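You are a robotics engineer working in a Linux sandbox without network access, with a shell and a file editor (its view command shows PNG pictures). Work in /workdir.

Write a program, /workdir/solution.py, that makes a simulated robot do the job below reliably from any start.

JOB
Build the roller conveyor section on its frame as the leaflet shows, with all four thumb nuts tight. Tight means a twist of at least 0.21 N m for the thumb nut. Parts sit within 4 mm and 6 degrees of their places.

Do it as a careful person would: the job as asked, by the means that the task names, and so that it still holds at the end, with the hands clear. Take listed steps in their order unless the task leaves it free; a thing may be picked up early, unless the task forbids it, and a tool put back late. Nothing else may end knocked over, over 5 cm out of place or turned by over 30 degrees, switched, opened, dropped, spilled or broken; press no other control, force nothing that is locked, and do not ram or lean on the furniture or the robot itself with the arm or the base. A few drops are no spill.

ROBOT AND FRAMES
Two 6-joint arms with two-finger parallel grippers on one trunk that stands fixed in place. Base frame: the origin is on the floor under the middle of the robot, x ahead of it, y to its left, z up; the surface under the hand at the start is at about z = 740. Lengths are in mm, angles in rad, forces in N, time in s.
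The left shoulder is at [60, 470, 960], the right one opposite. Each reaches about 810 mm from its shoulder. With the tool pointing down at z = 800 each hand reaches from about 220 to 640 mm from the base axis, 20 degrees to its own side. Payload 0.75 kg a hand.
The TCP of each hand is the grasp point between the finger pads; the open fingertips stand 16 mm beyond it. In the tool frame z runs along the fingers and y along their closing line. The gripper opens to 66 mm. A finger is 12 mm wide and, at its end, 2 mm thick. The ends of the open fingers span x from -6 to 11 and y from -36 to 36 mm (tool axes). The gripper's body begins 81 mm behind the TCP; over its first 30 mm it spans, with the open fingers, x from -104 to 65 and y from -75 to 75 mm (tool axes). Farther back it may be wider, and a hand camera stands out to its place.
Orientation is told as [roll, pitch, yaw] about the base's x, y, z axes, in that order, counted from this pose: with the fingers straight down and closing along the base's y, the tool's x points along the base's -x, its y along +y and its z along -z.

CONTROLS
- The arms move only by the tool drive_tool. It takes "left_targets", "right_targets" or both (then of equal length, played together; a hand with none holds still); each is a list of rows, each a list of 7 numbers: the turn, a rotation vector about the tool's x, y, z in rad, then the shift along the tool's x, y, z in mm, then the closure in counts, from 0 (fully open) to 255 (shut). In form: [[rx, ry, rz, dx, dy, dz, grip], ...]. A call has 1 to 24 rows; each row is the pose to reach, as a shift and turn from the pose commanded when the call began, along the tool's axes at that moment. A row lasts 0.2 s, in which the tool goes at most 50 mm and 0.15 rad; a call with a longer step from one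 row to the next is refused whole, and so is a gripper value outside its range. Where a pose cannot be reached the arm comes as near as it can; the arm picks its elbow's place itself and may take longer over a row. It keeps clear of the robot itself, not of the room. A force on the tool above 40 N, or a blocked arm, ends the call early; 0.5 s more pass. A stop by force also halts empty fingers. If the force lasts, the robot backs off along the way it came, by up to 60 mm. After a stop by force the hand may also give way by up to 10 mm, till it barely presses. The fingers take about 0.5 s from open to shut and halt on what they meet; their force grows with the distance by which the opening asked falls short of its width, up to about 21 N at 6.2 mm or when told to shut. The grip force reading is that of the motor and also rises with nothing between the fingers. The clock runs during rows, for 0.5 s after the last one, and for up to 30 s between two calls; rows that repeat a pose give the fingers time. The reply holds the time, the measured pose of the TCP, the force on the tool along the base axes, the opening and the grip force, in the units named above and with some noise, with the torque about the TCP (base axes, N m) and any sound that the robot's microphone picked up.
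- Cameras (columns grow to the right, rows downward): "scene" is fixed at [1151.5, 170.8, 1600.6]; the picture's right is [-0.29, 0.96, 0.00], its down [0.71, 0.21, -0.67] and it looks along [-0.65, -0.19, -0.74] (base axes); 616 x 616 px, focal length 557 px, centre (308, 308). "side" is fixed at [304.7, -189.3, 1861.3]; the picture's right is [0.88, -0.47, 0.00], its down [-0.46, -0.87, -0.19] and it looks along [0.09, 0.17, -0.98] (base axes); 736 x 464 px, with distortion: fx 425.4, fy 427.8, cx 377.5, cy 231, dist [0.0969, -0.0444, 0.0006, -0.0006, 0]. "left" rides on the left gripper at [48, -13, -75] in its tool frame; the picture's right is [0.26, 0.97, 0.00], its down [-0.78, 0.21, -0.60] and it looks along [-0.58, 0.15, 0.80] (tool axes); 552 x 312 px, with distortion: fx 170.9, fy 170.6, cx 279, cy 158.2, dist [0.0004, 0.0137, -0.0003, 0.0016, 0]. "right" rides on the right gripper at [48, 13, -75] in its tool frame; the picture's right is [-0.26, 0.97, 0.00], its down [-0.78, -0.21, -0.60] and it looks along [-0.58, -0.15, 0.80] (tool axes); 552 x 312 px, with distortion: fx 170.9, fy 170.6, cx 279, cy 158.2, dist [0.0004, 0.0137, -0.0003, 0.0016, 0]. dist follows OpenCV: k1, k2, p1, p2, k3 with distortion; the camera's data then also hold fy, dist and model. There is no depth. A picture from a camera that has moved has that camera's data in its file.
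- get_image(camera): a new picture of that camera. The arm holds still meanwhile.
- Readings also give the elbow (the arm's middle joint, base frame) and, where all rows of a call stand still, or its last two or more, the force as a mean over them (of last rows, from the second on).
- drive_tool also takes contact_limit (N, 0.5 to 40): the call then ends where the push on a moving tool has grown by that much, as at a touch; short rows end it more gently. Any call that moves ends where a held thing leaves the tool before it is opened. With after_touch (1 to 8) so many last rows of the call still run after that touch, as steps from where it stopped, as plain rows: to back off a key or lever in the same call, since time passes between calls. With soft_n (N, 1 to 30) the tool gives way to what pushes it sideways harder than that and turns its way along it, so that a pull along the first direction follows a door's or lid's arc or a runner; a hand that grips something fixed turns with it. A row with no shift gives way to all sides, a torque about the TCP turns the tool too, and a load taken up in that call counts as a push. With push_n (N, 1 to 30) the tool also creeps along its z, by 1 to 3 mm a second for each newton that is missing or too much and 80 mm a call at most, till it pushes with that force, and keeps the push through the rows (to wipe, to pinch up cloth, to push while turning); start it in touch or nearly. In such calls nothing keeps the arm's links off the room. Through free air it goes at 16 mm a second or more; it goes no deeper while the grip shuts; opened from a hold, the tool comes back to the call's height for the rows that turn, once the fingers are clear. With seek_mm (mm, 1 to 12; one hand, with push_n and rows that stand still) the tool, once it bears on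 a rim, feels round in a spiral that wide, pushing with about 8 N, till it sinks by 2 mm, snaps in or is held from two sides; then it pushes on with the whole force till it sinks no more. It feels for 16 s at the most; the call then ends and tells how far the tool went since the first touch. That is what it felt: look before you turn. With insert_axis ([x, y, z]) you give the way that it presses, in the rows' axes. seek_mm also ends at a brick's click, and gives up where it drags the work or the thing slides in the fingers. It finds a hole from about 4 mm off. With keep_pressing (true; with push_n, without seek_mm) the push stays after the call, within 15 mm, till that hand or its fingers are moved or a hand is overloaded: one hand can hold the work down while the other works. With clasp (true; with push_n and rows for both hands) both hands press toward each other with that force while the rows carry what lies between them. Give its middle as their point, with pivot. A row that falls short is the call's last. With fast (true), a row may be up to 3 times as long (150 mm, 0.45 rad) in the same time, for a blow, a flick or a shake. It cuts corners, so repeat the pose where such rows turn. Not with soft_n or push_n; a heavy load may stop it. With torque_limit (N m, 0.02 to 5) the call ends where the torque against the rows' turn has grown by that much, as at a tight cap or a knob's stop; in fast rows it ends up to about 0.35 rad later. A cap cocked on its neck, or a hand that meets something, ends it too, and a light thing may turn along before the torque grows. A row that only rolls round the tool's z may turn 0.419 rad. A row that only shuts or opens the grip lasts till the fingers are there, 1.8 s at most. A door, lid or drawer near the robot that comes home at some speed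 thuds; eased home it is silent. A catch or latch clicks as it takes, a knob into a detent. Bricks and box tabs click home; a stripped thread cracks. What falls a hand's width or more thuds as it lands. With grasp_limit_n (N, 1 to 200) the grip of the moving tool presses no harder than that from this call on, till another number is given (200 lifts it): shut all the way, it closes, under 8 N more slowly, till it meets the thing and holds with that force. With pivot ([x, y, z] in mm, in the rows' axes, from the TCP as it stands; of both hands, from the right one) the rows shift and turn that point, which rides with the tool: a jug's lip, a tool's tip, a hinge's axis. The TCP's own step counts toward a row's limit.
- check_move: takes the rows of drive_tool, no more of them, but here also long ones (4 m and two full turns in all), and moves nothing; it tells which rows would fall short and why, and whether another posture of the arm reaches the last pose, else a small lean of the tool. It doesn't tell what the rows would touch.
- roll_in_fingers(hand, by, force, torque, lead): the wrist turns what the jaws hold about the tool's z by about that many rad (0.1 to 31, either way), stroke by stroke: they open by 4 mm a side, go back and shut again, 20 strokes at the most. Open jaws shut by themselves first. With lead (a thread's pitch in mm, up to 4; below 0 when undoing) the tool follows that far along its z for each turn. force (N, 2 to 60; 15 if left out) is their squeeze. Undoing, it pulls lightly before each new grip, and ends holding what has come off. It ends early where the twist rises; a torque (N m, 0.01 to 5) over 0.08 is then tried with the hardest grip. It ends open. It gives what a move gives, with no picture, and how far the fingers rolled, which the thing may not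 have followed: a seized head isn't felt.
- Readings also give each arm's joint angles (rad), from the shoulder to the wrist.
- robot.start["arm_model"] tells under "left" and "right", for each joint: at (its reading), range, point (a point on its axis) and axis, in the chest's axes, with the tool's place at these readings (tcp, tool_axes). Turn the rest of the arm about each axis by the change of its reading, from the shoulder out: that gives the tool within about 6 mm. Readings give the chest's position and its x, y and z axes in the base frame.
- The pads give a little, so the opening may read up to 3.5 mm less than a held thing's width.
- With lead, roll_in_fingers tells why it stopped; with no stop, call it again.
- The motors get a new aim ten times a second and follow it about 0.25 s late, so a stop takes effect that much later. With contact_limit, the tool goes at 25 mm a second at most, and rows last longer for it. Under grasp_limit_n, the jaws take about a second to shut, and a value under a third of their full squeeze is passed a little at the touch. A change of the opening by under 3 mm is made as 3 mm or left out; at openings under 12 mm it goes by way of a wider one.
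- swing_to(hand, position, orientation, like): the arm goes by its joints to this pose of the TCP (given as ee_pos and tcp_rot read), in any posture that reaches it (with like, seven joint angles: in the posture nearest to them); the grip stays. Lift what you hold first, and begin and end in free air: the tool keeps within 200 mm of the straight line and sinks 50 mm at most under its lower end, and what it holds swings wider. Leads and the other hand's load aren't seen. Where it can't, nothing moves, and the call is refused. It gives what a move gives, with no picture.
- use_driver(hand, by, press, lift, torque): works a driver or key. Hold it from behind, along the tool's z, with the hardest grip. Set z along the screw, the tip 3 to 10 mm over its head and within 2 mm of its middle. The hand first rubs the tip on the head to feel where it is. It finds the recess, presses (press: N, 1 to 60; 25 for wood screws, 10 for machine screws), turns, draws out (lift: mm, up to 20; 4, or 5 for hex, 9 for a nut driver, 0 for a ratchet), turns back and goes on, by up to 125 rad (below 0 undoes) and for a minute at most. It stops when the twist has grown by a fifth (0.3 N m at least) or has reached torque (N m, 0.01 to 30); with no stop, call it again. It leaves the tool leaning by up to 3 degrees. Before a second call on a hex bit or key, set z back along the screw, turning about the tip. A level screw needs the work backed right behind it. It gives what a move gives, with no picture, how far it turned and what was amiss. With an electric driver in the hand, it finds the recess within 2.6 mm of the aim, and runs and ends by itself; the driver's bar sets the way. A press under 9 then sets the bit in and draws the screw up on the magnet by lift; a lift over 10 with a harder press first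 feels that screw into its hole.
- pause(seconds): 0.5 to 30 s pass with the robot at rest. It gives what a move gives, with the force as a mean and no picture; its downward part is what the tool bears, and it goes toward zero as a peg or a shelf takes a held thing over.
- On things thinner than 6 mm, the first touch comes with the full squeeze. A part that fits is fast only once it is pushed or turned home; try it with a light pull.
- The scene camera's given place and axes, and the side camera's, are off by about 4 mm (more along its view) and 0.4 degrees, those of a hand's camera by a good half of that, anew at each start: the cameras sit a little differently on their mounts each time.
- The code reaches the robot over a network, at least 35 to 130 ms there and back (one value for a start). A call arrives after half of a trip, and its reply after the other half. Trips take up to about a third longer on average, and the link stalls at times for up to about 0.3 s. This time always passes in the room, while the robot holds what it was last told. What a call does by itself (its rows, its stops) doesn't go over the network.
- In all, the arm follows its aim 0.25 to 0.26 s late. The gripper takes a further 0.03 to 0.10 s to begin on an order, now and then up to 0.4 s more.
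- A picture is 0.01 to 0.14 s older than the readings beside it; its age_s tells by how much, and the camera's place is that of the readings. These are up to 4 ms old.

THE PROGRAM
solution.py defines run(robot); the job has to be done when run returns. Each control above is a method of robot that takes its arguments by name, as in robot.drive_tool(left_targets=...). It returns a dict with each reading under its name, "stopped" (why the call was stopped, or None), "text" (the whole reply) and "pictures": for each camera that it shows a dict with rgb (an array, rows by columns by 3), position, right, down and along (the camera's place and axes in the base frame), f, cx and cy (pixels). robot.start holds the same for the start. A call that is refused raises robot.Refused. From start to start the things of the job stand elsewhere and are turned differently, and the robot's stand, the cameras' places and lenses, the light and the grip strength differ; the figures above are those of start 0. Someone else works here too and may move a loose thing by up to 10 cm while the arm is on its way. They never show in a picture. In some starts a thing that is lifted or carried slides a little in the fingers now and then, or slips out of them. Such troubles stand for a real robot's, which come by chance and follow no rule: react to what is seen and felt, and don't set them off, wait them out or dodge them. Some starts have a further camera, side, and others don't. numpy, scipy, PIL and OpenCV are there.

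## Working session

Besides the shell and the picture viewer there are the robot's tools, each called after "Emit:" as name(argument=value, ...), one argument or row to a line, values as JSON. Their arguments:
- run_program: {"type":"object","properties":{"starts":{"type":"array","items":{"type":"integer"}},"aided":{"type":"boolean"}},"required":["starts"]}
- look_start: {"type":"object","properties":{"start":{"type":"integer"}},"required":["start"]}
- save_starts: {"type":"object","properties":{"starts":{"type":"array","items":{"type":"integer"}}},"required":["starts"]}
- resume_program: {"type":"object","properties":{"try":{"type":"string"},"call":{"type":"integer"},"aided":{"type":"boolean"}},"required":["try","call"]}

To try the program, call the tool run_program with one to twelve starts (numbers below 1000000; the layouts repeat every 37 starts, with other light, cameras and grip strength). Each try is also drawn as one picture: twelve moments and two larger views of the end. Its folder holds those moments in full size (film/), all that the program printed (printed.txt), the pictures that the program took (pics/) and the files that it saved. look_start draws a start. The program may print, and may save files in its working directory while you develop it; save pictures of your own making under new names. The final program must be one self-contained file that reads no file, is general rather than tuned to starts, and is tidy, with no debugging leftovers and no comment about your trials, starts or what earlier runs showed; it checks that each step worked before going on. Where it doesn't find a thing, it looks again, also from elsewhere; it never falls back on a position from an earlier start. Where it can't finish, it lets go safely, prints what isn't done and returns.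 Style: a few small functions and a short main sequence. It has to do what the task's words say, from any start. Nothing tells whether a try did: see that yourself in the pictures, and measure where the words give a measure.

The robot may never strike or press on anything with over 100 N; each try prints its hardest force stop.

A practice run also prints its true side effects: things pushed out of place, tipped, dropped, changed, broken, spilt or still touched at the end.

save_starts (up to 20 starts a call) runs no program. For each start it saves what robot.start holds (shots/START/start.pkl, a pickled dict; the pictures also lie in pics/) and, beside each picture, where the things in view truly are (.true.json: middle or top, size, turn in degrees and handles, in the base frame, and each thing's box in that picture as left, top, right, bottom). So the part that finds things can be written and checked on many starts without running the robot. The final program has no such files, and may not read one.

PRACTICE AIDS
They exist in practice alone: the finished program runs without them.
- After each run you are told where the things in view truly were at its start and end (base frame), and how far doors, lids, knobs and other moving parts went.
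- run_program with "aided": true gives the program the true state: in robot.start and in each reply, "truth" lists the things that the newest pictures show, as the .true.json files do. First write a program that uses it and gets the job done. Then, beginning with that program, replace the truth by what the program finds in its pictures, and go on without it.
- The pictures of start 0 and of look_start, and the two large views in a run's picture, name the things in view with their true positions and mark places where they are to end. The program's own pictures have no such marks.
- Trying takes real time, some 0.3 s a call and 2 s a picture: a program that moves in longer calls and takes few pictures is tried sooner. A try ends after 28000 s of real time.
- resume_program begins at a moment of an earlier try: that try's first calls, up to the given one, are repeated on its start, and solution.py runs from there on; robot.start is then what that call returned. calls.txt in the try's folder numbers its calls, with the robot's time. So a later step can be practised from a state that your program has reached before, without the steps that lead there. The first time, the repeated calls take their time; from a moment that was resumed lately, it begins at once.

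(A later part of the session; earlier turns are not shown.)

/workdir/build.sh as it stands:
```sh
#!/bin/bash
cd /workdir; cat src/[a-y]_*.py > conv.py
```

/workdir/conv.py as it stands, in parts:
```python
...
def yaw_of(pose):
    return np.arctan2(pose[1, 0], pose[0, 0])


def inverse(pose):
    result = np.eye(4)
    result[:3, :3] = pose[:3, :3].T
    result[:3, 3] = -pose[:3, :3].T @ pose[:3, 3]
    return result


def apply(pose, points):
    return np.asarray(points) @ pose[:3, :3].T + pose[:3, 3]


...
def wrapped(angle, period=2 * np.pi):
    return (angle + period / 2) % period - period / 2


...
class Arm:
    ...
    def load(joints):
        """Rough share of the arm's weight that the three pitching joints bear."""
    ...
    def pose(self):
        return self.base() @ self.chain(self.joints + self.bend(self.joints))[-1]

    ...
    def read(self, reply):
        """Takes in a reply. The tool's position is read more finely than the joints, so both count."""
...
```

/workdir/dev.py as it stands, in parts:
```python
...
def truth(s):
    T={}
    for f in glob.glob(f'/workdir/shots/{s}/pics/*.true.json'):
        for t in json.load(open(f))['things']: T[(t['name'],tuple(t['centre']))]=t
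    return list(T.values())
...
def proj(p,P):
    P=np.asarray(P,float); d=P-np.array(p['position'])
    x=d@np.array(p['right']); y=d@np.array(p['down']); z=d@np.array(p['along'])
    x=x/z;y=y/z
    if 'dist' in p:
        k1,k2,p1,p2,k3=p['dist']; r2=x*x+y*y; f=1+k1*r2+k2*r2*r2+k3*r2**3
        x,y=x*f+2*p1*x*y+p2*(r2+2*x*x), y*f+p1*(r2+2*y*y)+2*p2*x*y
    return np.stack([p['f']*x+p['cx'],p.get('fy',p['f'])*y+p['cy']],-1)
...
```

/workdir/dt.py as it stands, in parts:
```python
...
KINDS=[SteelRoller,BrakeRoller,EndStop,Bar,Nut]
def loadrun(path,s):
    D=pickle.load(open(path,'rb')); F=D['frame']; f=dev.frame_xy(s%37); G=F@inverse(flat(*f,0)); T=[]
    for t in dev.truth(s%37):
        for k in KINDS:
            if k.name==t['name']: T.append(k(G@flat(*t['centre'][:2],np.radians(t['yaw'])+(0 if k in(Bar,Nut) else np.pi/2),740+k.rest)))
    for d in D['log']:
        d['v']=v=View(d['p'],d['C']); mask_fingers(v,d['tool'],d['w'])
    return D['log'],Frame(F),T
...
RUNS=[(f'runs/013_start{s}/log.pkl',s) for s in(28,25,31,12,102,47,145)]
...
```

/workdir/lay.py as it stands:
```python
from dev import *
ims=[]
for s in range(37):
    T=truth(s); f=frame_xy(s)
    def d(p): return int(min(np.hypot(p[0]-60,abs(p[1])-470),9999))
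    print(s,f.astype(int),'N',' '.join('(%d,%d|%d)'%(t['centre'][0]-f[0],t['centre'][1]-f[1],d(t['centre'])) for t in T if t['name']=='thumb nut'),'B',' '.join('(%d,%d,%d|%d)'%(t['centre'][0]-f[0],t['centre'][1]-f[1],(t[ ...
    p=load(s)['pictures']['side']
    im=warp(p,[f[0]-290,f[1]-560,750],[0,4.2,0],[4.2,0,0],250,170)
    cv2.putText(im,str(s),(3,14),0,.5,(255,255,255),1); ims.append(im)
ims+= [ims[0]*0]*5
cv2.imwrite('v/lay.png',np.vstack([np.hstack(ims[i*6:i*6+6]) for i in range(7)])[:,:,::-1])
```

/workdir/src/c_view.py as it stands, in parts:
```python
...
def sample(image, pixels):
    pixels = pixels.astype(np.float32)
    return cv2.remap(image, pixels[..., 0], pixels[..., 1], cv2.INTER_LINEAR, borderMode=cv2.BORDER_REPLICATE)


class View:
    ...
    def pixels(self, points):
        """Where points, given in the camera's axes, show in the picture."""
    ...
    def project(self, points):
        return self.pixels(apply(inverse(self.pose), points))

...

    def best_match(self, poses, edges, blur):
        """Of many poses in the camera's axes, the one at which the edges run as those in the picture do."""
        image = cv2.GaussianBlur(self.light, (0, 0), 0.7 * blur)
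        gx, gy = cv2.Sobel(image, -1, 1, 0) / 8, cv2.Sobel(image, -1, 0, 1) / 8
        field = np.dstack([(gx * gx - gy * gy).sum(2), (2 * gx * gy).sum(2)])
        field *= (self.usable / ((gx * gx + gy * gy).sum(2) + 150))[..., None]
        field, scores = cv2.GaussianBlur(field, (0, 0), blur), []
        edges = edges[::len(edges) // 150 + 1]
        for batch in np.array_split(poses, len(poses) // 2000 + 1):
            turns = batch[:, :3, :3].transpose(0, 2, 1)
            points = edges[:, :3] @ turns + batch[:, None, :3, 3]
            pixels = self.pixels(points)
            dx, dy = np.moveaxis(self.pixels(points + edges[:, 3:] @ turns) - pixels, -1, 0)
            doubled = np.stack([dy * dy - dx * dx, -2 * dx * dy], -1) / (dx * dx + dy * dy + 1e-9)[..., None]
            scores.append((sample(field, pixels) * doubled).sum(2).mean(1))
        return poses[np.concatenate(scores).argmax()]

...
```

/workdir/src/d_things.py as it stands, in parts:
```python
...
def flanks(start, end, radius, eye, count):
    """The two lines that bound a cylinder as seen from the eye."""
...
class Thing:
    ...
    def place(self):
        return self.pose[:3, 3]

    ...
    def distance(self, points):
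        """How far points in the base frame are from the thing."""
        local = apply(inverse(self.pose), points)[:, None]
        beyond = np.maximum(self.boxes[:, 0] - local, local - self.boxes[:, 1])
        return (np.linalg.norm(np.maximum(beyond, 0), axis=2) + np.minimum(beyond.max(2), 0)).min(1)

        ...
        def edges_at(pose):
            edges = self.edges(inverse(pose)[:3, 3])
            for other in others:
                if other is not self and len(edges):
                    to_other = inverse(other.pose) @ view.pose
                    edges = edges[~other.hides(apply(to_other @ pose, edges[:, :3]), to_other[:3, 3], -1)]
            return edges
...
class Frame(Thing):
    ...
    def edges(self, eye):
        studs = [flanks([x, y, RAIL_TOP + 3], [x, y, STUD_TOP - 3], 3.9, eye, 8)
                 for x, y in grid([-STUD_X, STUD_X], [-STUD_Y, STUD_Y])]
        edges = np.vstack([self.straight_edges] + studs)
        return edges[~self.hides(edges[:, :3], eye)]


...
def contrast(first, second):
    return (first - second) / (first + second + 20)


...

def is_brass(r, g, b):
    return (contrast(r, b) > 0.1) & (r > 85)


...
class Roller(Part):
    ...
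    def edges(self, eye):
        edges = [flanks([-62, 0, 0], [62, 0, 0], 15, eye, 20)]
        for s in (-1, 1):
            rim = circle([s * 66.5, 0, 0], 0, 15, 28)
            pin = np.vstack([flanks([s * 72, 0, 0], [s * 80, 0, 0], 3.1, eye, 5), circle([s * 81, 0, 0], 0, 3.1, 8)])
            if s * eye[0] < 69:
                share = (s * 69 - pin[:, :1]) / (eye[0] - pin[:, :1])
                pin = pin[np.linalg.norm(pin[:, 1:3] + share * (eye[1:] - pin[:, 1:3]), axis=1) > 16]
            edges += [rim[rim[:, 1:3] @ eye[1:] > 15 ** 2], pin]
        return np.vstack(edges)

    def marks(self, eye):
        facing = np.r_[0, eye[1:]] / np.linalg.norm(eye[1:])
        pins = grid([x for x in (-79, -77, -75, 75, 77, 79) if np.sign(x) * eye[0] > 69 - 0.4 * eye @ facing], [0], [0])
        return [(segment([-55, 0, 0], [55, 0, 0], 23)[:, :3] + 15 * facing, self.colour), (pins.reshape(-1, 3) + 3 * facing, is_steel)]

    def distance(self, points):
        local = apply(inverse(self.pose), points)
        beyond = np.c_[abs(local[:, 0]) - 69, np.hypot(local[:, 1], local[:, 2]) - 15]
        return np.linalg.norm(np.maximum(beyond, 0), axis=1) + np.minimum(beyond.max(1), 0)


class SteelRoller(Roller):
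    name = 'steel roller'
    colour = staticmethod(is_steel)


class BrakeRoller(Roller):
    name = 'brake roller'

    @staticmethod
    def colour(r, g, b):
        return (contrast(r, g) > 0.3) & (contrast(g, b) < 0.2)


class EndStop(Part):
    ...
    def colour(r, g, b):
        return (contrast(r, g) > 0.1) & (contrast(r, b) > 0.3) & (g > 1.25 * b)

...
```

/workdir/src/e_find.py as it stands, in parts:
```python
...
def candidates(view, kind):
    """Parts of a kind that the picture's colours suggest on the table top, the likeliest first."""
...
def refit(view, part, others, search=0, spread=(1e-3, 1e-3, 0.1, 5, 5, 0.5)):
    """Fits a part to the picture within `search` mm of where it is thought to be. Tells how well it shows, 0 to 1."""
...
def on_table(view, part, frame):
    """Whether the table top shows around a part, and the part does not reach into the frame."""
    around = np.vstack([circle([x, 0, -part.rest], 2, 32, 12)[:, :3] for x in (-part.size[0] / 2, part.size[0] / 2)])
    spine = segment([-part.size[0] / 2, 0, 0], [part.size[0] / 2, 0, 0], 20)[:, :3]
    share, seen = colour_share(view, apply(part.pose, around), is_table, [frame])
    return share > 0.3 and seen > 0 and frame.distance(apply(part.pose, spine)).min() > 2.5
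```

```bash
cd /workdir && cat src/e_find.py src/f_calib.py exp1.py dt.py dt2.py dev.py
```

```text
# ---------------------------------------------------------------- finding things

def poses_around(pose, xs, ys, yaws):
    """The pose, shifted along its own x and y and turned about its z in all the given ways."""
    shifts = grid(xs, ys, [0]) @ pose[:3, :3].T
    poses = np.repeat([pose @ turn(2, yaw) for yaw in yaws], len(shifts), axis=0)
    poses[:, :3, 3] += np.tile(shifts, (len(yaws), 1))
    return poses


def steps(reach, stride):
    return stride * np.arange(-round(reach / stride), round(reach / stride) + 1)


def colour_share(view, points, colour, others):
    """Of the points that are in sight, the share that has a colour; and the share that is in sight."""
    if not len(points):
        return 1.0, 0.0
    pixels = view.project(points)
    seen = view.sees(pixels)
    for other in others:
        local = inverse(other.pose)
        seen &= ~other.hides(apply(local, points), apply(local, view.pose[:3, 3]))
    return (colour(*sample(view.rgb, pixels[None])[0].T)[seen].mean() if seen.any() else 1.0), seen.mean()


def candidates(view, kind):
    """Parts of a kind that the picture's colours suggest on the table top, the likeliest first."""
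    cell, eye = (2.0 if kind is Nut else 3.0), view.pose[:3, 3]
    xs, ys = np.meshgrid(eye[0] + steps(450, cell), eye[1] + steps(450, cell), indexing='ij')
    coloured, chart, seen = kind.colour(*np.moveaxis(view.rgb, 2, 0)).astype(np.float32), 1, True
    for height in kind.heights:
        pixels = view.project(np.dstack([xs, ys, np.full_like(xs, TABLE + height)]))
        chart, seen = np.minimum(chart, sample(coloured, pixels)), seen & view.sees(pixels)
    chart = np.where(seen, chart, 0.4).astype(np.float32)
    u, v = np.meshgrid(*[steps(kind.size[0] / 2 + 14, cell)] * 2, indexing='ij')
    yaws = [0] if kind is Nut else np.linspace(0, np.pi, int(kind.size[0] / 4.6), endpoint=False)
    scores = np.array([cv2.filter2D(chart, -1, kind.footprint(u * np.cos(a) + v * np.sin(a), v * np.cos(a) - u * np.sin(a)))
                       for a in yaws])
    best, found = scores.max(0), []
    peaks = np.argwhere((best > 0.6) & (best == cv2.dilate(best, np.ones((7, 7)))))
    for i, j in sorted(peaks, key=lambda peak: -best[tuple(peak)])[:200]:
        part = kind(flat(xs[i, j], ys[i, j], yaws[scores[:, i, j].argmax()], TABLE + kind.rest))
        part.score = best[i, j]
        if all(other.distance(part.place[None])[0] > 8 for other in found):
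            found.append(part)
    return found


def refit(view, part, others, search=0, spread=(1e-3, 1e-3, 0.1, 5, 5, 0.5)):
    """Fits a part to the picture within `search` mm of where it is thought to be. Tells how well it shows, 0 to 1."""
    others = [other for other in others if other is not part]
    seen, edges_at = inverse(view.pose) @ part.pose, part.edges_in(view, others)
    if search and len(edges_at(seen)):
        yaws = [0] if isinstance(part, Nut) else steps(search, 1.5) * 1.5 / part.size[0]
        seen = view.best_match(poses_around(seen, steps(search, 1.5), steps(search, 1.5), yaws), edges_at(seen), 0.6)
    seen, information, share, _ = view.fit(seen, edges_at, spread, (2.5, 2, 1.5, 1.5))
    part.pose = view.pose @ seen
    marks = [colour_share(view, apply(part.pose, points), colour, others) for points, colour in part.marks(inverse(seen)[:3, 3])]
    doubt = np.sqrt(np.diag(np.linalg.inv(information))[3:5].max())
    part.dbg = share, doubt, np.prod([m[0] for m in marks]), marks[0][1]
    return share * np.prod([mark[0] for mark in marks]) * (marks[0][1] > 0.3 and doubt < 1.5)


def on_table(view, part, frame):
    """Whether the table top shows around a part, and the part does not reach into the frame."""
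    around = np.vstack([circle([x, 0, -part.rest], 2, 32, 12)[:, :3] for x in (-part.size[0] / 2, part.size[0] / 2)])
    spine = segment([-part.size[0] / 2, 0, 0], [part.size[0] / 2, 0, 0], 20)[:, :3]
    share, seen = colour_share(view, apply(part.pose, around), is_table, [frame])
    return share > 0.3 and seen > 0 and frame.distance(apply(part.pose, spine)).min() > 2.5


# ---------------------------------------------------------------- what the robot knows of its cell

class Calibration:
    """Finds both arms' errors and the frame's place from all sightings of the frame."""
    FLOOR = np.diag(np.repeat([0.0005, 0.15], 3) ** 2)

    def __init__(self, arms, frame):
        self.arms, self.frame = arms, frame
        self.places = np.array([[*frame.place[:2], yaw_of(frame.pose)]])
        self.spreads = [np.array([20, 20, 0.1])]
        self.first_guess = self.places[0].copy()
        self.sightings = []

    def loosen(self, by):
        """From now on the frame may lie that many mm from where it was."""
        self.places = np.vstack([self.places, [*self.frame.place[:2], yaw_of(self.frame.pose)]])
        self.spreads.append(by * np.array([1, 1, 1 / 200]))

    def add(self, arm, seen, information):
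        root = np.linalg.cholesky(np.linalg.inv(2 * np.linalg.inv(information) + self.FLOOR)).T
        self.sightings.append((arm, arm.joints, seen, root, len(self.places) - 1))
        for _ in range(3):
            self.improve()
        self.frame.pose = flat(*self.places[-1])

    def improve(self):
        size, count = len(ERROR_SPREAD), self.places.size
        links = np.eye(count) - np.eye(count, k=-3)
        prior = np.zeros((2 * size + count,) * 2)
        prior[:-count, :-count] = np.diag(np.tile(1 / ERROR_SPREAD, 2))
        prior[-count:, -count:] = links / np.concatenate(self.spreads)[:, None]
        state = np.r_[self.arms[0].errors, self.arms[1].errors, (self.places - self.first_guess).ravel()]
        slopes, misses = [], []
        for arm, joints, seen, root, epoch in self.sightings:
            frame, (camera, twists) = flat(*self.places[epoch]), arm.camera(joints)
            slope, first = np.zeros((6, len(state))), size * self.arms.index(arm)
            slope[:, first:first + size] = -twists_in(frame, twists).T
            first = 2 * size + 3 * epoch
            slope[3:5, first:first + 2], slope[2, first + 2] = frame[:2, :2].T, 1
            slopes.append(root @ slope)
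            misses.append(root @ step_between(camera @ seen, frame))
        slopes, misses, weights = np.array(slopes), np.array(misses), np.ones(len(misses))
        for _ in range(4):
            rows = np.vstack([prior, *(slopes * weights[:, None, None])])
            step = -np.linalg.solve(rows.T @ rows, rows.T @ np.r_[prior @ state, (misses * weights[:, None]).ravel()])
            weights = (1 + ((misses + slopes @ step) ** 2).sum(1) / 20) ** -0.5
        self.arms[0].errors += step[:size]
        self.arms[1].errors += step[size:2 * size]
        self.places += step[2 * size:].reshape(-1, 3)
        self.dbg = (np.linalg.inv(rows.T @ rows), weights)

from conv import *
import pickle,time
np.set_printoptions(precision=2,suppress=True,linewidth=170)
def dark(v):
    m=(cv2.GaussianBlur(v.rgb,(0,0),1.).max(2)<50).astype(np.uint8)
    m=cv2.morphologyEx(m,cv2.MORPH_OPEN,np.ones((5,5))); v.usable*=cv2.dilate(m,np.ones((7,7)))==0
def looking(arm,position,target,yaw):
    position=np.array(position,float)
    for _ in range(30):
        pose=flat(*position[:2],yaw,position[2])@DOWN
        sweet=pose[:3,:3]@[-0.26,0.12*arm.side,0.96]; want=np.array(target)-arm.eye(pose)[:3,3]; want/=np.linalg.norm(want)
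        axis=np.cross(sweet,want); pose[:3,:3]=cv2.Rodrigues(axis)[0]@pose[:3,:3]
        if arm.solve(pose) is not None: return pose
        d=np.array([330,400*arm.side])-position[:2]; position[:2]+=15*d/np.linalg.norm(d)
class C:
    def __init__(s,robot):
        s.robot=robot; s.arms=[Arm(robot,h) for h in('left','right')]; s.log=[]
        for a in s.arms: a.park()
        p=robot.get_image(camera='scene')['pictures']['scene']; v=View(p,camera_pose(p)); s.scene=p
        s.frame=f=Frame(flat(525,25,0)); t=time.process_time(); cam=inverse(v.pose)
        poses=np.array([cam@flat(*g) for g in grid(np.arange(380,680,5),np.arange(-130,180,5),np.arange(-.12,.13,.03))])
        T=v.best_match(poses,f.edges_in(v,[])(cam@f.pose)); T,H,fr,n=v.fit(T,f.edges_in(v,[]),[.005,.005,.05,10,10,3]); W=v.pose@T
        f.pose=flat(*W[:2,3],yaw_of(W)); print('scene',W[:3,3],yaw_of(W),fr,n,time.process_time()-t)
        s.cal=Calibration(s.arms,f)
    def look(s,a,tag=''):
        p=s.robot.get_image(camera=a.name)['pictures'][a.name]; v=View(p,a.camera(a.joints)[0]); dark(v); f=s.frame; T0=T=inverse(v.pose)@f.pose; E=f.edges_in(v,[])
        k=sum(x[0] is a for x in s.cal.sightings)
        if k<4:
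            g=np.arange(-.13,.131,.013); W=grid(g,g,g[::2]); W=W[np.linalg.norm(W,axis=1)<.137]; piv=at(0,-14,88)
            e=E(T); T=v.best_match(np.array([piv@from_step([*w,0,0,0])@inverse(piv)@T for w in W]),e[v.outline(T,e)[2]])
        T,H,fr,n=v.fit(T,E,[.05]*3+[15]*3,(7,7,5,4,3,2.5,2,2))
        tcp=apply(inverse(f.pose),a.pose[:3,3]); d=step_between(T0,T)
        if fr>.5 and n>40: s.cal.add(a,T,H)
        if 0: print(a.name[0],tag,'frac %.2f n %d'%(fr,n),'rot %.2f pos %.1f'%(np.linalg.norm(d[:3])*57.3,np.linalg.norm(d[3:]+np.cross(d[:3],tcp))))
        s.log.append(dict(h=a.name,p=p,q=a.joints,tag=tag,T=T,H=H,fr=fr,n=n,w=a.width)); return v
    def save(s):
        for d in s.log:
            a=s.arms[d['h']=='right']; d['C']=a.camera(d['q'])[0]; a2=a.joints; a.joints=d['q']; d['tool']=a.pose; a.joints=a2
        pickle.dump(dict(log=s.log,scene=s.scene,frame=s.frame.pose,errors=[a.errors for a in s.arms],mount=[a.mount for a in s.arms]),open('log.pkl','wb'))
    def calibrate(s,a):
        x,y=s.frame.place[:2]; k=a.side; c=[x,y,770]
        for pos,tg,yaw in[((x-170,y+k*100,980),c,0),((x-60,y+k*230,930),c,-1.4*k),((x-150,y+k*60,900),c,.7*k),((x-20,y+k*120,1000),c,-2.2*k),
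                ((x-100,y+k*150,880),(x-20,y+k*70,770),-.7*k),((330,k*380,930),c,-.6*k)]:
            P=looking(a,pos,tg,yaw); a.swing(P); s.look(a,'cal')
        for pos,tg,yaw in[((x-170,y+k*60,1060),(x-140,y+k*60,740),0),((x-50,y+k*100,1060),(x+100,y+k*80,740),0),((x,y+k*330,1060),(x+120,y+k*330,740),0),((x-130,y+k*350,1060),(x-90,y+k*350,740),0),((x-30,y+k*350,1060),(x-30,y+k*300,740),-1.4*k)]:
            P=looking(a,pos,tg,yaw); a.opening=66; a.swing(P); s.look(a,'sur')
            if tg[0]==x-90: a.set_fingers(0); s.look(a,'shut')
        a.park()
def run(robot):
    c=C(robot); L,R=c.arms
    c.calibrate(L); c.calibrate(R); print(c.frame.place,'minfrac',min(d['fr'] for d in c.log),'minw',c.cal.dbg[1].min())
    c.save()
from conv import *
import pickle,time,sys,dev,glob
np.set_printoptions(precision=2,suppress=True,linewidth=170)
KINDS=[SteelRoller,BrakeRoller,EndStop,Bar,Nut]
def loadrun(path,s):
    D=pickle.load(open(path,'rb')); F=D['frame']; f=dev.frame_xy(s%37); G=F@inverse(flat(*f,0)); T=[]
    for t in dev.truth(s%37):
        for k in KINDS:
            if k.name==t['name']: T.append(k(G@flat(*t['centre'][:2],np.radians(t['yaw'])+(0 if k in(Bar,Nut) else np.pi/2),740+k.rest)))
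    for d in D['log']:
        d['v']=v=View(d['p'],d['C']); mask_fingers(v,d['tool'],d['w'])
    return D['log'],Frame(F),T
def overlay(v,things,k=2,cols=None):
    im=cv2.resize((v.rgb*(.5+.5*v.usable[...,None])+(1-v.usable[...,None])*[0,40,0]).clip(0,255).astype(np.uint8)[:,:,::-1],None,fx=k,fy=k,interpolation=cv2.INTER_CUBIC)
    for i,t in enumerate(things):
        T=inverse(v.pose)@t.pose; E=t.edges_in(v,things)(T)
        if len(E):
            uv,n,ok=v.outline(T,E)
            for u in uv[ok]: cv2.circle(im,tuple(((u+.5)*k*16-8).astype(int)),14,cols[i] if cols else (255,0,255),-1,cv2.LINE_AA,4)
    return im
RUNS=[(f'runs/013_start{s}/log.pkl',s) for s in(28,25,31,12,102,47,145)]
if __name__=='__main__':
    L,F,T=loadrun(*RUNS[0]); ims=[overlay(L[i]['v'],[F]+T,1.5) for i in(5,6,8,10,17,22)]
    cv2.imwrite('v/g.png',np.vstack([np.hstack(ims[i*2:i*2+2]) for i in range(3)]))
from dt import *
out=[]
for path,s in RUNS:
    L,F,T=loadrun(path,s); t=time.time()
    for i,d in enumerate(L):
        if d['tag']!='sur': continue
        v=d['v']
        for k in KINDS:
            for c in candidates(v,k):
                if not on_table(v,c,F): continue
                Q=refit(v,c,[F],9)
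                if Q<.15: continue
                c.score=Q; tt=min([x for x in T if type(x) is k],key=lambda x:np.linalg.norm(x.place-c.place))
                e=apply(inverse(tt.pose),c.place); ray=c.place-v.pose[:3,3]
                out.append((s,i,k.name,c.score,*c.dbg,np.degrees(np.arccos(-ray[2]/np.linalg.norm(ray))),F.distance(c.place[None])[0],e[0],e[1],np.degrees(wrapped(yaw_of(c.pose)-yaw_of(tt.pose),np.pi)),T.index(tt),c.pose))
    print(s,time.time()-t)
pickle.dump(out,open('dt2.pkl','wb'))
for k in KINDS:
    o=[x for x in out if x[2]==k.name]; a=np.array([x[3:12] for x in o]); good=np.hypot(a[:,6+0+0+0+1],a[:,6+0+0+0+0+0+1])<1e9; good=np.hypot(a[:,7],a[:,7])<1e9
    a=np.array([x[3:13] for x in o]); good=np.hypot(a[:,7],a[:,8])<8
    print(k.name,good.sum(),(~good).sum(),'Q share doubt colour sight angle fdist ex ey eyaw')
    print(np.percentile(a[good],[2,10,50,90,98],axis=0))
    if (~good).any(): print('bad',np.percentile(a[~good],[10,50,90,100],axis=0))
import cv2,numpy as np,pickle,json,glob
def load(s): return pickle.load(open(f'/workdir/shots/{s}/start.pkl','rb'))
def truth(s):
    T={}
    for f in glob.glob(f'/workdir/shots/{s}/pics/*.true.json'):
        for t in json.load(open(f))['things']: T[(t['name'],tuple(t['centre']))]=t
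    return list(T.values())
def frame_xy(s):
    e=[t for t in truth(s) if t['name']=='end stop'][0]['centre']
    return np.array([e[0]-20,e[1]+365.])
def proj(p,P):
    P=np.asarray(P,float); d=P-np.array(p['position'])
    x=d@np.array(p['right']); y=d@np.array(p['down']); z=d@np.array(p['along'])
    x=x/z;y=y/z
    if 'dist' in p:
        k1,k2,p1,p2,k3=p['dist']; r2=x*x+y*y; f=1+k1*r2+k2*r2*r2+k3*r2**3
        x,y=x*f+2*p1*x*y+p2*(r2+2*x*x), y*f+p1*(r2+2*y*y)+2*p2*x*y
    return np.stack([p['f']*x+p['cx'],p.get('fy',p['f'])*y+p['cy']],-1)
def warp(p,o,u,v,w,h):
    U,V=np.meshgrid(np.arange(w),np.arange(h))
    P=np.array(o)+U[...,None]*np.array(u)+V[...,None]*np.array(v)
    m=proj(p,P).astype(np.float32)-0.5
    return cv2.remap(p['rgb'],m[...,0],m[...,1],cv2.INTER_CUBIC)
```

```bash
cd /workdir && python lay.py; ls start0/pics; cat start0/pics/000_scene.true.json 2>/dev/null | head -c 1500; ls shots/0/pics; cat mont.py crop.py
```

```text
0 [500  50] N (-161,91|431) (-156,-135|478) (-214,11|467) (-157,154|388) B (220,-282,3|701) (57,-464,3|500)
1 [600  50] N (-146,115|498) (-215,308|343) (-168,-66|586) (-199,99|468) B (7,-489,-15|547) (-9,-280,3|582)
2 [550 -50] N (-217,292|355) (-167,28|552) (-147,-126|451) (-210,-148|390) B (-6,-236,-1|517) (-6,-304,3|497)
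3 [500  50] N (-151,-164|458) (-173,129|394) (-153,14|497) (-202,-75|504) B (-41,-218,-1|500) (84,-318,0|561)
4 [600 -50] N (-171,-7|553) (-188,82|561) (-206,152|496) (-193,-136|448) B (-10,-207,1|571) (39,-319,-3|587)
5 [500  50] N (-187,173|353) (144,144|645) (-203,45|443) (-179,-58|530) B (-11,-230,3|517) (-36,-299,0|460)
6 [500   0] N (-160,-98|465) (-217,26|496) (-174,-153|413) (-152,-38|519) B (-40,-220,-4|471) (-60,-310,1|412)
7 [550   0] N (-147,-142|474) (-210,151|424) (-145,64|532) (-193,-23|536) B (11,-213,2|563) (-52,-303,2|468)
8 [550 -50] N (-162,44|568) (-143,173|490) (-179,-23|504) (-217,86|512) B (-63,-223,5|470) (-15,-292,2|491)
9 [500   0] N (-189,106|442) (-174,25|518) (-206,-71|462) (-160,-141|432) B (-41,-219,4|471) (-29,-304,-5|443)
10 [450 100] N (144,46|624) (-154,-51|482) (-149,75|380) (-109,-221|448) B (33,-493,26|429) (-21,-284,-4|466)
11 [500  50] N (-198,83|414) (-217,155|346) (-147,-85|524) (-137,70|462) B (-52,-219,1|491) (-19,-302,-10|474)
12 [500  50] N (-139,44|481) (-202,57|434) (-157,-22|524) (-83,-384|382) B (-79,-229,10|463) (-23,-325,-1|460)
13 [600  50] N (-204,-235|440) (-207,-84|548) (-172,157|452) (-155,-10|577) B (14,-216,0|631) (130,-292,-6|707)
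14 [550   0] N (-145,-36|554) (-211,268|344) (-166,154|452) (-164,27|550) B (56,-225,1|598) (29,-292,3|548)
15 [550 100] N (-175,151|383) (-196,-55|516) (-171,30|466) (-189,-124|538) B (-28,-225,-1|576) (-60,-298,3|508)
16 [600 100] N (-159,74|482) (-190,-67|559) (-225,173|371) (-177,-154|552) B (-56,-250,6|580) (-21,-432,4|537)
17 [550   0] N (-164,101|492) (-155,163|454) (-155,-90|506) (-148,-230|417) B (53,-234,-3|592) (-71,-318,4|445)
18 [550   0] N (-173,99|487) (-178,-24|544) (-194,155|432) (-166,-129|470) B (101,-229,-9|638) (-19,-470,23|471)
19 [550   0] N (-138,68|534) (-176,-114|474) (-143,2|582) (-199,33|525) B (-16,-215,0|538) (59,-308,4|572)
20 [550   0] N (-142,-81|521) (-152,-161|457) (-150,3|577) (-186,67|504) B (-1,-228,-1|545) (12,-305,8|528)
21 [600 -50] N (-227,-160|406) (-162,167|517) (-202,31|563) (-188,-43|515) B (1,-225,-1|575) (20,-303,4|572)
22 [500  50] N (-175,6|491) (-198,65|429) (-147,-82|526) (-158,-221|411) B (47,-483,-18|488) (0,-281,-4|500)
23 [600 -50] N (-171,-1|558) (-155,150|533) (-142,-55|540) (-175,61|586) B (-34,-209,-1|548) (116,-282,-6|670)
24 [500  50] N (-192,12|477) (-174,92|422) (-190,-138|456) (-161,-65|533) B (8,-227,0|535) (74,-452,2|518)
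25 [550 100] N (-172,148|387) (-200,69|417) (-197,-157|506) (-198,-52|513) B (11,-248,-10|595) (-41,-454,8|463)
26 [500   0] N (-179,124|433) (-229,-21|496) (-159,23|527) (-155,-77|485) B (60,-476,-11|500) (-50,-264,-26|441)
27 [600  50] N (-163,170|452) (-200,-233|444) (-155,-69|592) (-180,-153|514) B (10,-285,-5|598) (-23,-446,-4|522)
28 [550  50] N (-139,426|351) (-174,-164|476) (-140,-102|545) (-198,15|499) B (-57,-457,21|437) (-76,-266,-15|485)
29 [450 100] N (-211,27|386) (-209,178|263) (-218,108|313) (-154,19|422) B (-21,-211,-2|514) (105,-282,6|572)
30 [550 -50] N (-178,147|486) (-224,-86|426) (-187,-22|500) (-201,-168|383) B (-10,-215,3|521) (32,-297,-9|536)
31 [500 100] N (-190,53|403) (138,-37|706) (-141,-107|551) (-208,-179|454) B (-82,-236,-3|489) (-80,-301,-3|449)
32 [550   0] N (-167,21|553) (-238,-144|412) (-186,149|442) (-139,-312|384) B (-53,-241,-4|493) (-26,-468,6|464)
33 [550   0] N (-200,27|529) (-146,-64|532) (-213,209|380) (-205,-79|483) B (31,-473,2|521) (-53,-269,-18|481)
34 [500   0] N (-158,-58|499) (-165,-111|452) (-143,56|509) (142,-94|692) B (-13,-228,0|490) (4,-307,-9|472)
35 [550  50] N (-226,-70|521) (-139,43|515) (-203,38|477) (-190,-231|416) B (44,-438,4|540) (67,-271,-21|610)
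36 [550 -50] N (-204,108|501) (-214,-88|431) (-147,65|569) (-154,-143|435) B (-10,-226,0|517) (-17,-297,2|488)
000_left.json
000_left.png
000_right.json
000_right.png
000_scene.json
000_scene.png
000_side.json
000_side.png
000_left.json
000_left.png
000_left.true.json
000_right.json
000_right.png
000_right.true.json
000_scene.json
000_scene.png
000_scene.true.json
000_side.json
000_side.png
000_side.true.json
import sys,cv2,numpy as np,os
# mont.py out cols scale files...
out,cols,s=sys.argv[1],int(sys.argv[2]),float(sys.argv[3]); ims=[]
for f in sys.argv[4:]:
    im=cv2.resize(cv2.imread(f),None,fx=s,fy=s,interpolation=cv2.INTER_CUBIC if s>1 else cv2.INTER_AREA)
    cv2.putText(im,os.path.basename(f)[:-4],(5,18),0,0.6,(255,0,255),2); ims.append(im)
h=max(i.shape[0] for i in ims); w=max(i.shape[1] for i in ims)
ims=[np.pad(i,((0,h-i.shape[0]),(0,w-i.shape[1]),(0,0))) for i in ims]
while len(ims)%cols: ims.append(ims[0]*0)
cv2.imwrite(out,np.vstack([np.hstack(ims[i:i+cols]) for i in range(0,len(ims),cols)]))
import sys,cv2
# crop.py in out x0 y0 x1 y1 scale
a=sys.argv
im=cv2.imread(a[1]); x0,y0,x1,y1=map(int,a[3:7]); s=float(a[7])
cv2.imwrite(a[2],cv2.resize(im[y0:y1,x0:x1],None,fx=s,fy=s,interpolation=cv2.INTER_CUBIC))
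```

View /workdir/start0/pics/000_scene.png

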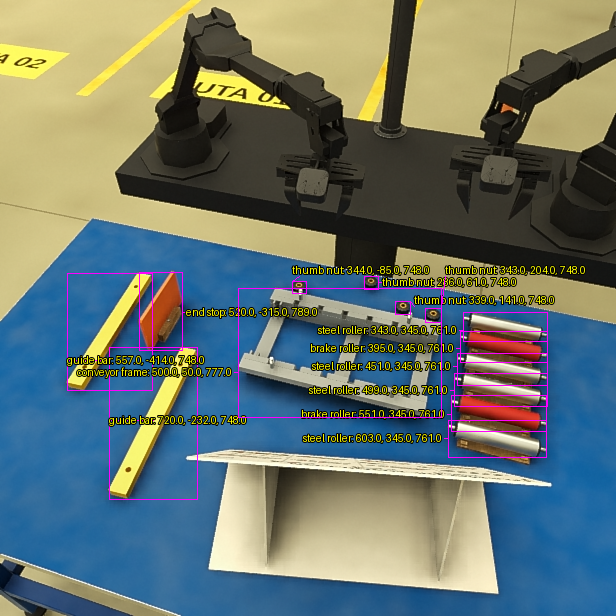

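```bash
cd /workdir && cat > t.py <<'E'
from dt import *
ims=[]
for r in (0,2,4):
    L,F,T=loadrun(*RUNS[r])
    for i in (8,11):
        v=L[i]['v']; c=v.project(np.mean([t.place for t in T if isinstance(t,Roller)],0)).astype(int)
        im=np.pad(v.rgb[:,:,::-1].astype(np.uint8),((150,150),(150,150),(0,0)))[c[1]+150-75:c[1]+150+75,c[0]+150-90:c[0]+150+90]
        ims.append(cv2.resize(im,None,fx=3,fy=3,interpolation=cv2.INTER_CUBIC))
cv2.imwrite('v/g.png',np.vstack([np.hstack(ims[0::2]),np.hstack(ims[1::2])]))
E
python t.py
```

```text
(no output)
```

View /workdir/v/g.png

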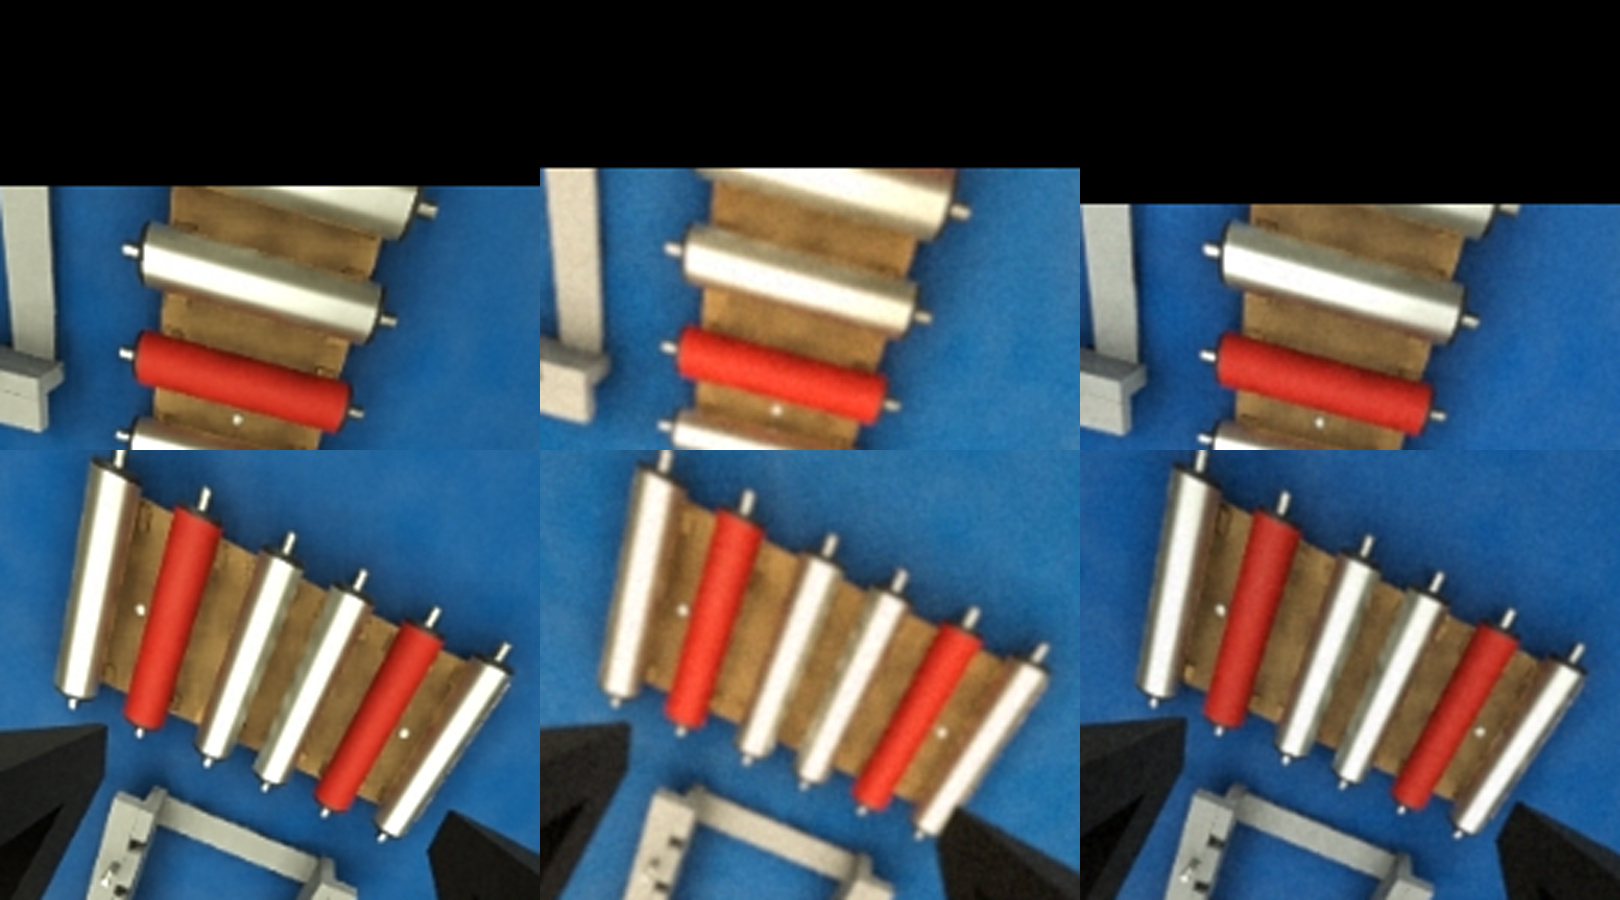

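```bash
cd /workdir && python - <<'E'
import re
p='src/c_view.py'; s=open(p).read()
s=s.replace('''    def best_match(self, poses, edges, blur):
        """Of many poses in the camera's axes, the one at which the edges run as those in the picture do."""''','''    def coloured(self, colour):
        return colour(*np.moveaxis(self.rgb, 2, 0)).astype(np.float32)

    def best_match(self, poses, edges, blur, marks=()):
        """Of many poses in the camera's axes, the one at which a thing's edges and coloured marks suit the picture."""''')
s=s.replace('''        edges = edges[::len(edges) // 150 + 1]
''','''        edges = edges[::len(edges) // 150 + 1]
        marks = [(spots, cv2.GaussianBlur(self.coloured(colour), (0, 0), 1) * self.usable) for spots, colour in marks if len(spots)]
''')
s=s.replace('''            scores.append((sample(field, pixels) * doubled).sum(2).mean(1))
''','''            scores.append((sample(field, pixels) * doubled).sum(2).mean(1) + 0.5 * sum(
                sample(chart, self.pixels(spots @ turns + batch[:, None, :3, 3])).mean(1) for spots, chart in marks))
''')
open(p,'w').write(s)
p='src/e_find.py'; s=open(p).read()
s=s.replace("kind.colour(*np.moveaxis(view.rgb, 2, 0)).astype(np.float32), 1, True","view.coloured(kind.colour), 1, True")
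s=s.replace("yaws), edges_at(seen), 0.6)","yaws), edges_at(seen), 0.6,\n                               part.marks(inverse(seen)[:3, 3]))")
open(p,'w').write(s)
p='src/d_things.py'; s=open(p).read()
s=s.replace("edges = [flanks([-62, 0, 0], [62, 0, 0], 15, eye, 20)]","edges = [] if self.mirrors else [flanks([-62, 0, 0], [62, 0, 0], 15, eye, 20)]")
s=s.replace("""    name = 'steel roller'
""","""    name, mirrors = 'steel roller', True
""").replace("""    name = 'brake roller'
""","""    name, mirrors = 'brake roller', False
""")
s=s.replace("(pins.reshape(-1, 3) + 3 * facing, is_steel)]","(pins.reshape(-1, 3) + 3 * facing, is_pin)]")
s=s.replace('''def is_brass''','''def is_pin(r, g, b):
    return (abs(contrast(r, b)) < 0.25) & (r > 60)


def is_brass''')
open(p,'w').write(s)
E
./build.sh; cat > dt2.py <<'E'
from dt import *
out=[]; KS=[KINDS[int(c)] for c in sys.argv[1]]
for path,s in RUNS:
    L,F,T=loadrun(path,s); t=time.time()
    for i,d in enumerate(L):
        if d['tag']!='sur': continue
        v=d['v']
        for k in KS:
            for c in candidates(v,k):
                if not on_table(v,c,F): continue
                Q=refit(v,c,[F],9)
                if Q<.15: continue
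                c.score=Q; tt=min([x for x in T if type(x) is k],key=lambda x:np.linalg.norm(x.place-c.place))
                e=apply(inverse(tt.pose),c.place); ray=c.place-v.pose[:3,3]
                out.append((s,i,k.name,c.score,*c.dbg,np.degrees(np.arccos(-ray[2]/np.linalg.norm(ray))),F.distance(c.place[None])[0],e[0],e[1],np.degrees(wrapped(yaw_of(c.pose)-yaw_of(tt.pose),np.pi)),T.index(tt),c.pose))
pickle.dump(out,open('dt2.pkl','wb'))
for k in KS:
    o=[x for x in out if x[2]==k.name]
    a=np.array([x[3:13] for x in o]); good=np.hypot(a[:,7],a[:,8])<8
    print(k.name,good.sum(),(~good).sum(),'Q share doubt colour sight angle fdist ex ey eyaw')
    print(np.percentile(a[good],[2,10,50,90,98],axis=0))
    if (~good).any(): print('bad',np.percentile(a[~good],[10,50,90,100],axis=0))
E
time python dt2.py 01
```

```text
steel roller 103 126 Q share doubt colour sight angle fdist ex ey eyaw
[[  0.47   0.47   0.26   1.     0.87   6.76 124.88  -2.48  -3.97  -3.21]
 [  0.58   0.58   0.3    1.     1.    10.19 125.06  -0.9   -2.29  -1.22]
 [  0.69   0.69   0.43   1.     1.    26.01 127.97  -0.24  -0.52   0.03]
 [  0.79   0.79   0.76   1.     1.    48.65 135.5    0.72   1.06   0.9 ]
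 [  0.91   0.91   1.05   1.     1.    53.25 136.72   3.04   2.12   1.18]]
bad [[   0.27    0.27    0.75    0.87    1.     30.2    66.75 -704.04 -140.8   -83.6 ]
 [   0.4     0.43    1.      1.      1.     45.66  110.31 -354.18  -84.94   -3.61]
 [   0.61    0.62    1.37    1.      1.     52.43  273.34 -114.8    97.23   74.83]
 [   0.86    0.86    1.49    1.      1.     55.62  519.07  756.88  108.1    89.48]]
brake roller 64 2 Q share doubt colour sight angle fdist ex ey eyaw
[[  0.36   0.52   0.24   0.74   0.89  11.36 123.16  -2.86  -3.96  -0.98]
 [  0.61   0.63   0.26   1.     1.    14.11 123.94  -2.02  -0.7   -0.35]
 [  0.71   0.72   0.39   1.     1.    29.51 125.9   -0.27   0.24   0.05]
 [  0.83   0.83   0.7    1.     1.    49.14 127.5    1.49   0.9    0.35]
 [  0.88   0.88   0.9    1.     1.    51.61 128.99   3.17   1.46   2.46]]
bad [[  0.31   0.31   0.74   1.     1.    27.76 134.79   9.28  -0.74   1.99]
 [  0.34   0.34   0.9    1.     1.    28.24 135.04   9.53  -0.19   2.96]
 [  0.37   0.37   1.06   1.     1.    28.72 135.29   9.78   0.36   3.94]
 [  0.37   0.37   1.1    1.     1.    28.84 135.35   9.84   0.49   4.19]]
real	0m45.012s
user	0m44.816s
sys	0m0.319s
```

```bash
cd /workdir && python - <<'E'
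import pickle,numpy as np
np.set_printoptions(precision=2,suppress=True,linewidth=170)
o=[x for x in pickle.load(open('dt2.pkl','rb')) if x[2]=='steel roller']
a=np.array([x[3:13] for x in o]); good=np.hypot(a[:,7],a[:,8])<8
for th in (.5,.6,.7,.8):
    m=a[:,2]<th; print(th,(good&m).sum(),(~good&m).sum(), np.abs(a[good&m][:,7:]).max(0), a[~good&m][:,0].max() if (~good&m).any() else 0)
for x,g in zip(o,good):
    if not g and x[5]<.8: print(x[:2],np.array(x[3:13]))
E
```

```text
0.5 70 1 [1.37 2.85 1.72] 0.5
0.6 79 3 [2.1  2.85 1.85] 0.5
0.7 90 7 [3.07 3.98 3.16] 0.6842105263157895
0.8 95 22 [3.07 3.98 3.16] 0.8571428571428571
(28, 8) [   0.58    0.58    0.72    1.      1.     43.85   68.92 -252.76  -69.92    1.24]
(28, 8) [   0.47    0.47    0.71    1.      1.     49.27   69.65 -341.78  -70.66   -6.69]
(28, 18) [  0.35   0.42   0.76   0.83   1.    47.15 159.01  21.83   7.9    0.61]
(28, 20) [   0.68    0.68    0.65    1.      1.     42.29   60.89 -371.54  -61.75   -8.93]
(28, 21) [   0.2     0.2     0.73    1.      1.     25.38  365.59 -797.54   99.45   -4.22]
(25, 18) [   0.22    0.22    0.73    1.      1.     36.1   276.56 -695.32  100.64   -3.27]
(25, 19) [   0.38    0.38    0.7     1.      1.     28.03   79.82 -539.18  -30.86   74.89]
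(25, 19) [   0.36    0.36    0.56    1.      1.     41.34  263.03 -724.45  -29.8   -83.63]
(25, 20) [   0.33    0.33    0.57    1.      1.     18.47  268.88 -729.4     0.83  -81.93]
(25, 21) [   0.4     0.46    0.71    0.87    1.     31.61  270.11 -731.32  -27.93  -86.51]
(31, 18) [   0.5     0.5     0.45    1.      1.      6.07  147.24 -392.12   94.77   -0.97]
(31, 19) [   0.59    0.59    0.74    1.      1.     41.1    84.03 -461.34  -85.21   13.25]
(12, 7) [   0.7     0.7     0.77    1.      1.     50.87   99.51 -547.16  -56.9    11.83]
(12, 8) [   0.58    0.58    0.75    1.      1.     45.47   59.8  -266.2   -60.65   -1.42]
(102, 6) [   0.28    0.28    0.62    1.      1.     16.81  147.85 -142.49   95.39   -0.04]
(102, 8) [   0.57    0.57    0.77    1.      1.     48.94   66.08 -339.74  -67.04   -3.98]
(102, 20) [   0.52    0.52    0.76    1.      1.     41.64   61.17 -375.73  -62.05   -6.8 ]
(47, 11) [  0.15   0.22   0.76   0.7    1.    33.97 168.62 -43.58  95.19  -7.63]
(47, 19) [   0.31    0.46    0.76    0.67    1.     41.93  106.75 -419.39 -108.1    18.96]
(47, 21) [   0.29    0.29    0.77    1.      1.     25.73  377.96 -811.97   97.44   -4.4 ]
(145, 19) [   0.86    0.86    0.75    1.      1.     39.64   94.39 -378.45  -95.66    6.  ]
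(145, 21) [   0.33    0.33    0.68    1.      1.     28.78  387.5  -824.89   91.19   -0.08]
```

```bash
cd /workdir && python - <<'E'
import dev,cv2,numpy as np
ims=[]
for s in (0,13,31):
    st=dev.load(s); print(list(st['pictures']))
    print([ (t['name'],t['centre'],t.get('size')) for t in dev.truth(s) if t['name'] not in('thumb nut','steel roller','brake roller','guide bar')])
    for c in ('scene','side'):
        if c in st['pictures']:
            im=st['pictures'][c]['rgb'][:,:,::-1]; ims.append(cv2.resize(im,None,fx=616/im.shape[0],fy=616/im.shape[0]))
cv2.imwrite('v/g.png',np.hstack(ims[:2]))
E
```

```text
['scene', 'right', 'left', 'side']
[('end stop', [520.0, -315.0, 789.0], [6.0, 141.0, 88.0]), ('conveyor frame', [500.0, 50.0, 777.0], [340.0, 210.0, 74.0])]
['scene', 'right', 'left', 'side']
[('end stop', [620.0, -315.0, 789.0], [6.0, 141.0, 88.0])]
['scene', 'right', 'left', 'side']
[('end stop', [520.0, -265.0, 789.0], [6.0, 141.0, 88.0]), ('conveyor frame', [500.0, 100.0, 777.0], [340.0, 210.0, 74.0])]
```

View /workdir/v/g.png

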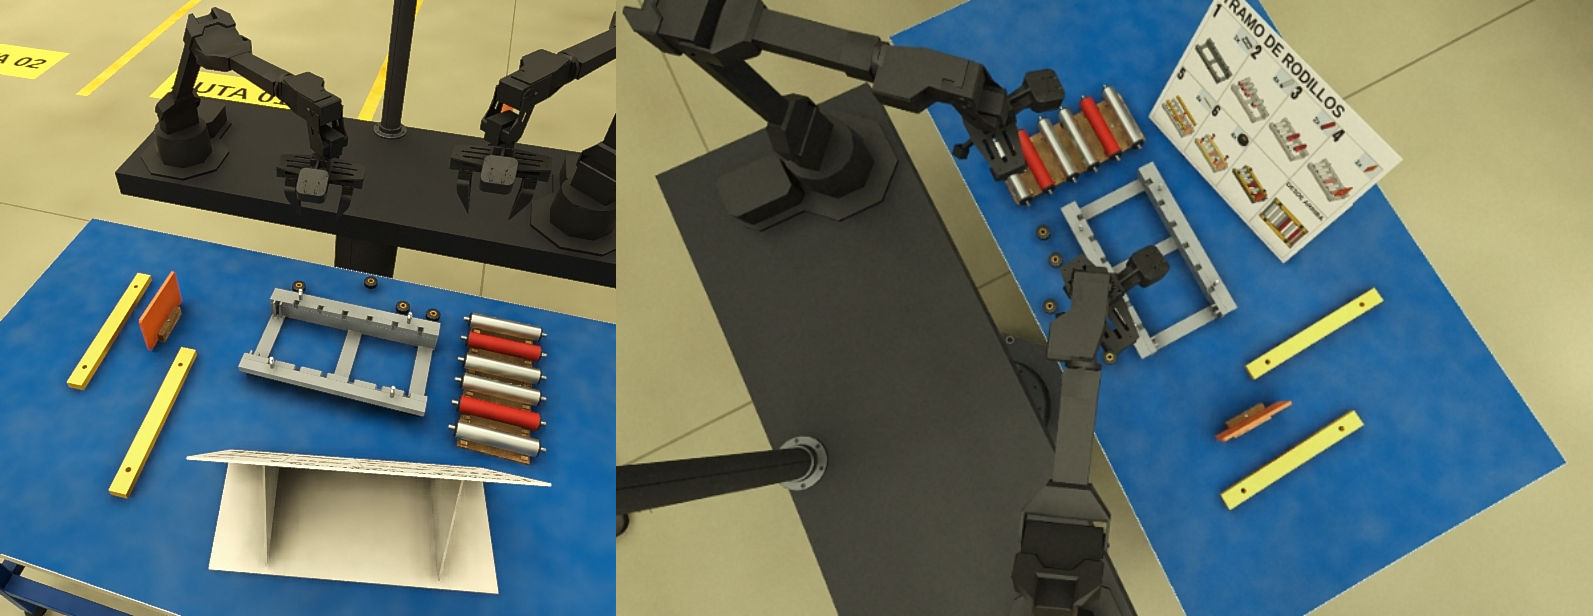

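```bash
cd /workdir && python - <<'E'
import dev,cv2,numpy as np
from scipy.optimize import least_squares as ls
st=dev.load(0); A,B=st['pictures']['scene'],st['pictures']['side']; k=464/616
sd=lambda u,v:np.array([(u-616)*k,v*k])
for uv in((1149,117),(1282,263)):
    print(ls(lambda p:dev.proj(B,[*p,742])-sd(*uv),[600,0]).x-[500,50])
r=ls(lambda p:np.r_[dev.proj(B,p)-sd(1402,159),dev.proj(A,p)-[187,458]],[700,0,900]); print(r.x-[500,50,740],r.fun)
print(ls(lambda p:dev.proj(A,[*p,r.x[2]])-[551,484],[600,0]).x-[500,50])
for uv in((209,569),(498,593)): print(ls(lambda p:dev.proj(A,[*p,742])-uv,[600,0]).x-[500,50])
E
python - <<'E'
import sys; sys.path.insert(0,'/workdir')
import dev,cv2,numpy as np
ims=[]
for s in range(0,36,3):
    st=dev.load(s); ims.append(cv2.resize(st['pictures']['scene']['rgb'][:,:,::-1],(400,400),interpolation=cv2.INTER_AREA))
cv2.imwrite('/workdir/v/g.png',np.vstack([np.hstack(ims[i:i+4]) for i in(0,4,8)]))
E
```

```text
[161.19888781 283.59849748]
[ 245.75096425 -125.20120425]
[ 396.20325548 -100.42080377  264.67305484] [ 2.19300267  1.55423741  1.51929765 -0.01882491]
[308.761114   303.77247023]
[436.88802235 -94.31770976]
[349.18812997 312.78405946]
```

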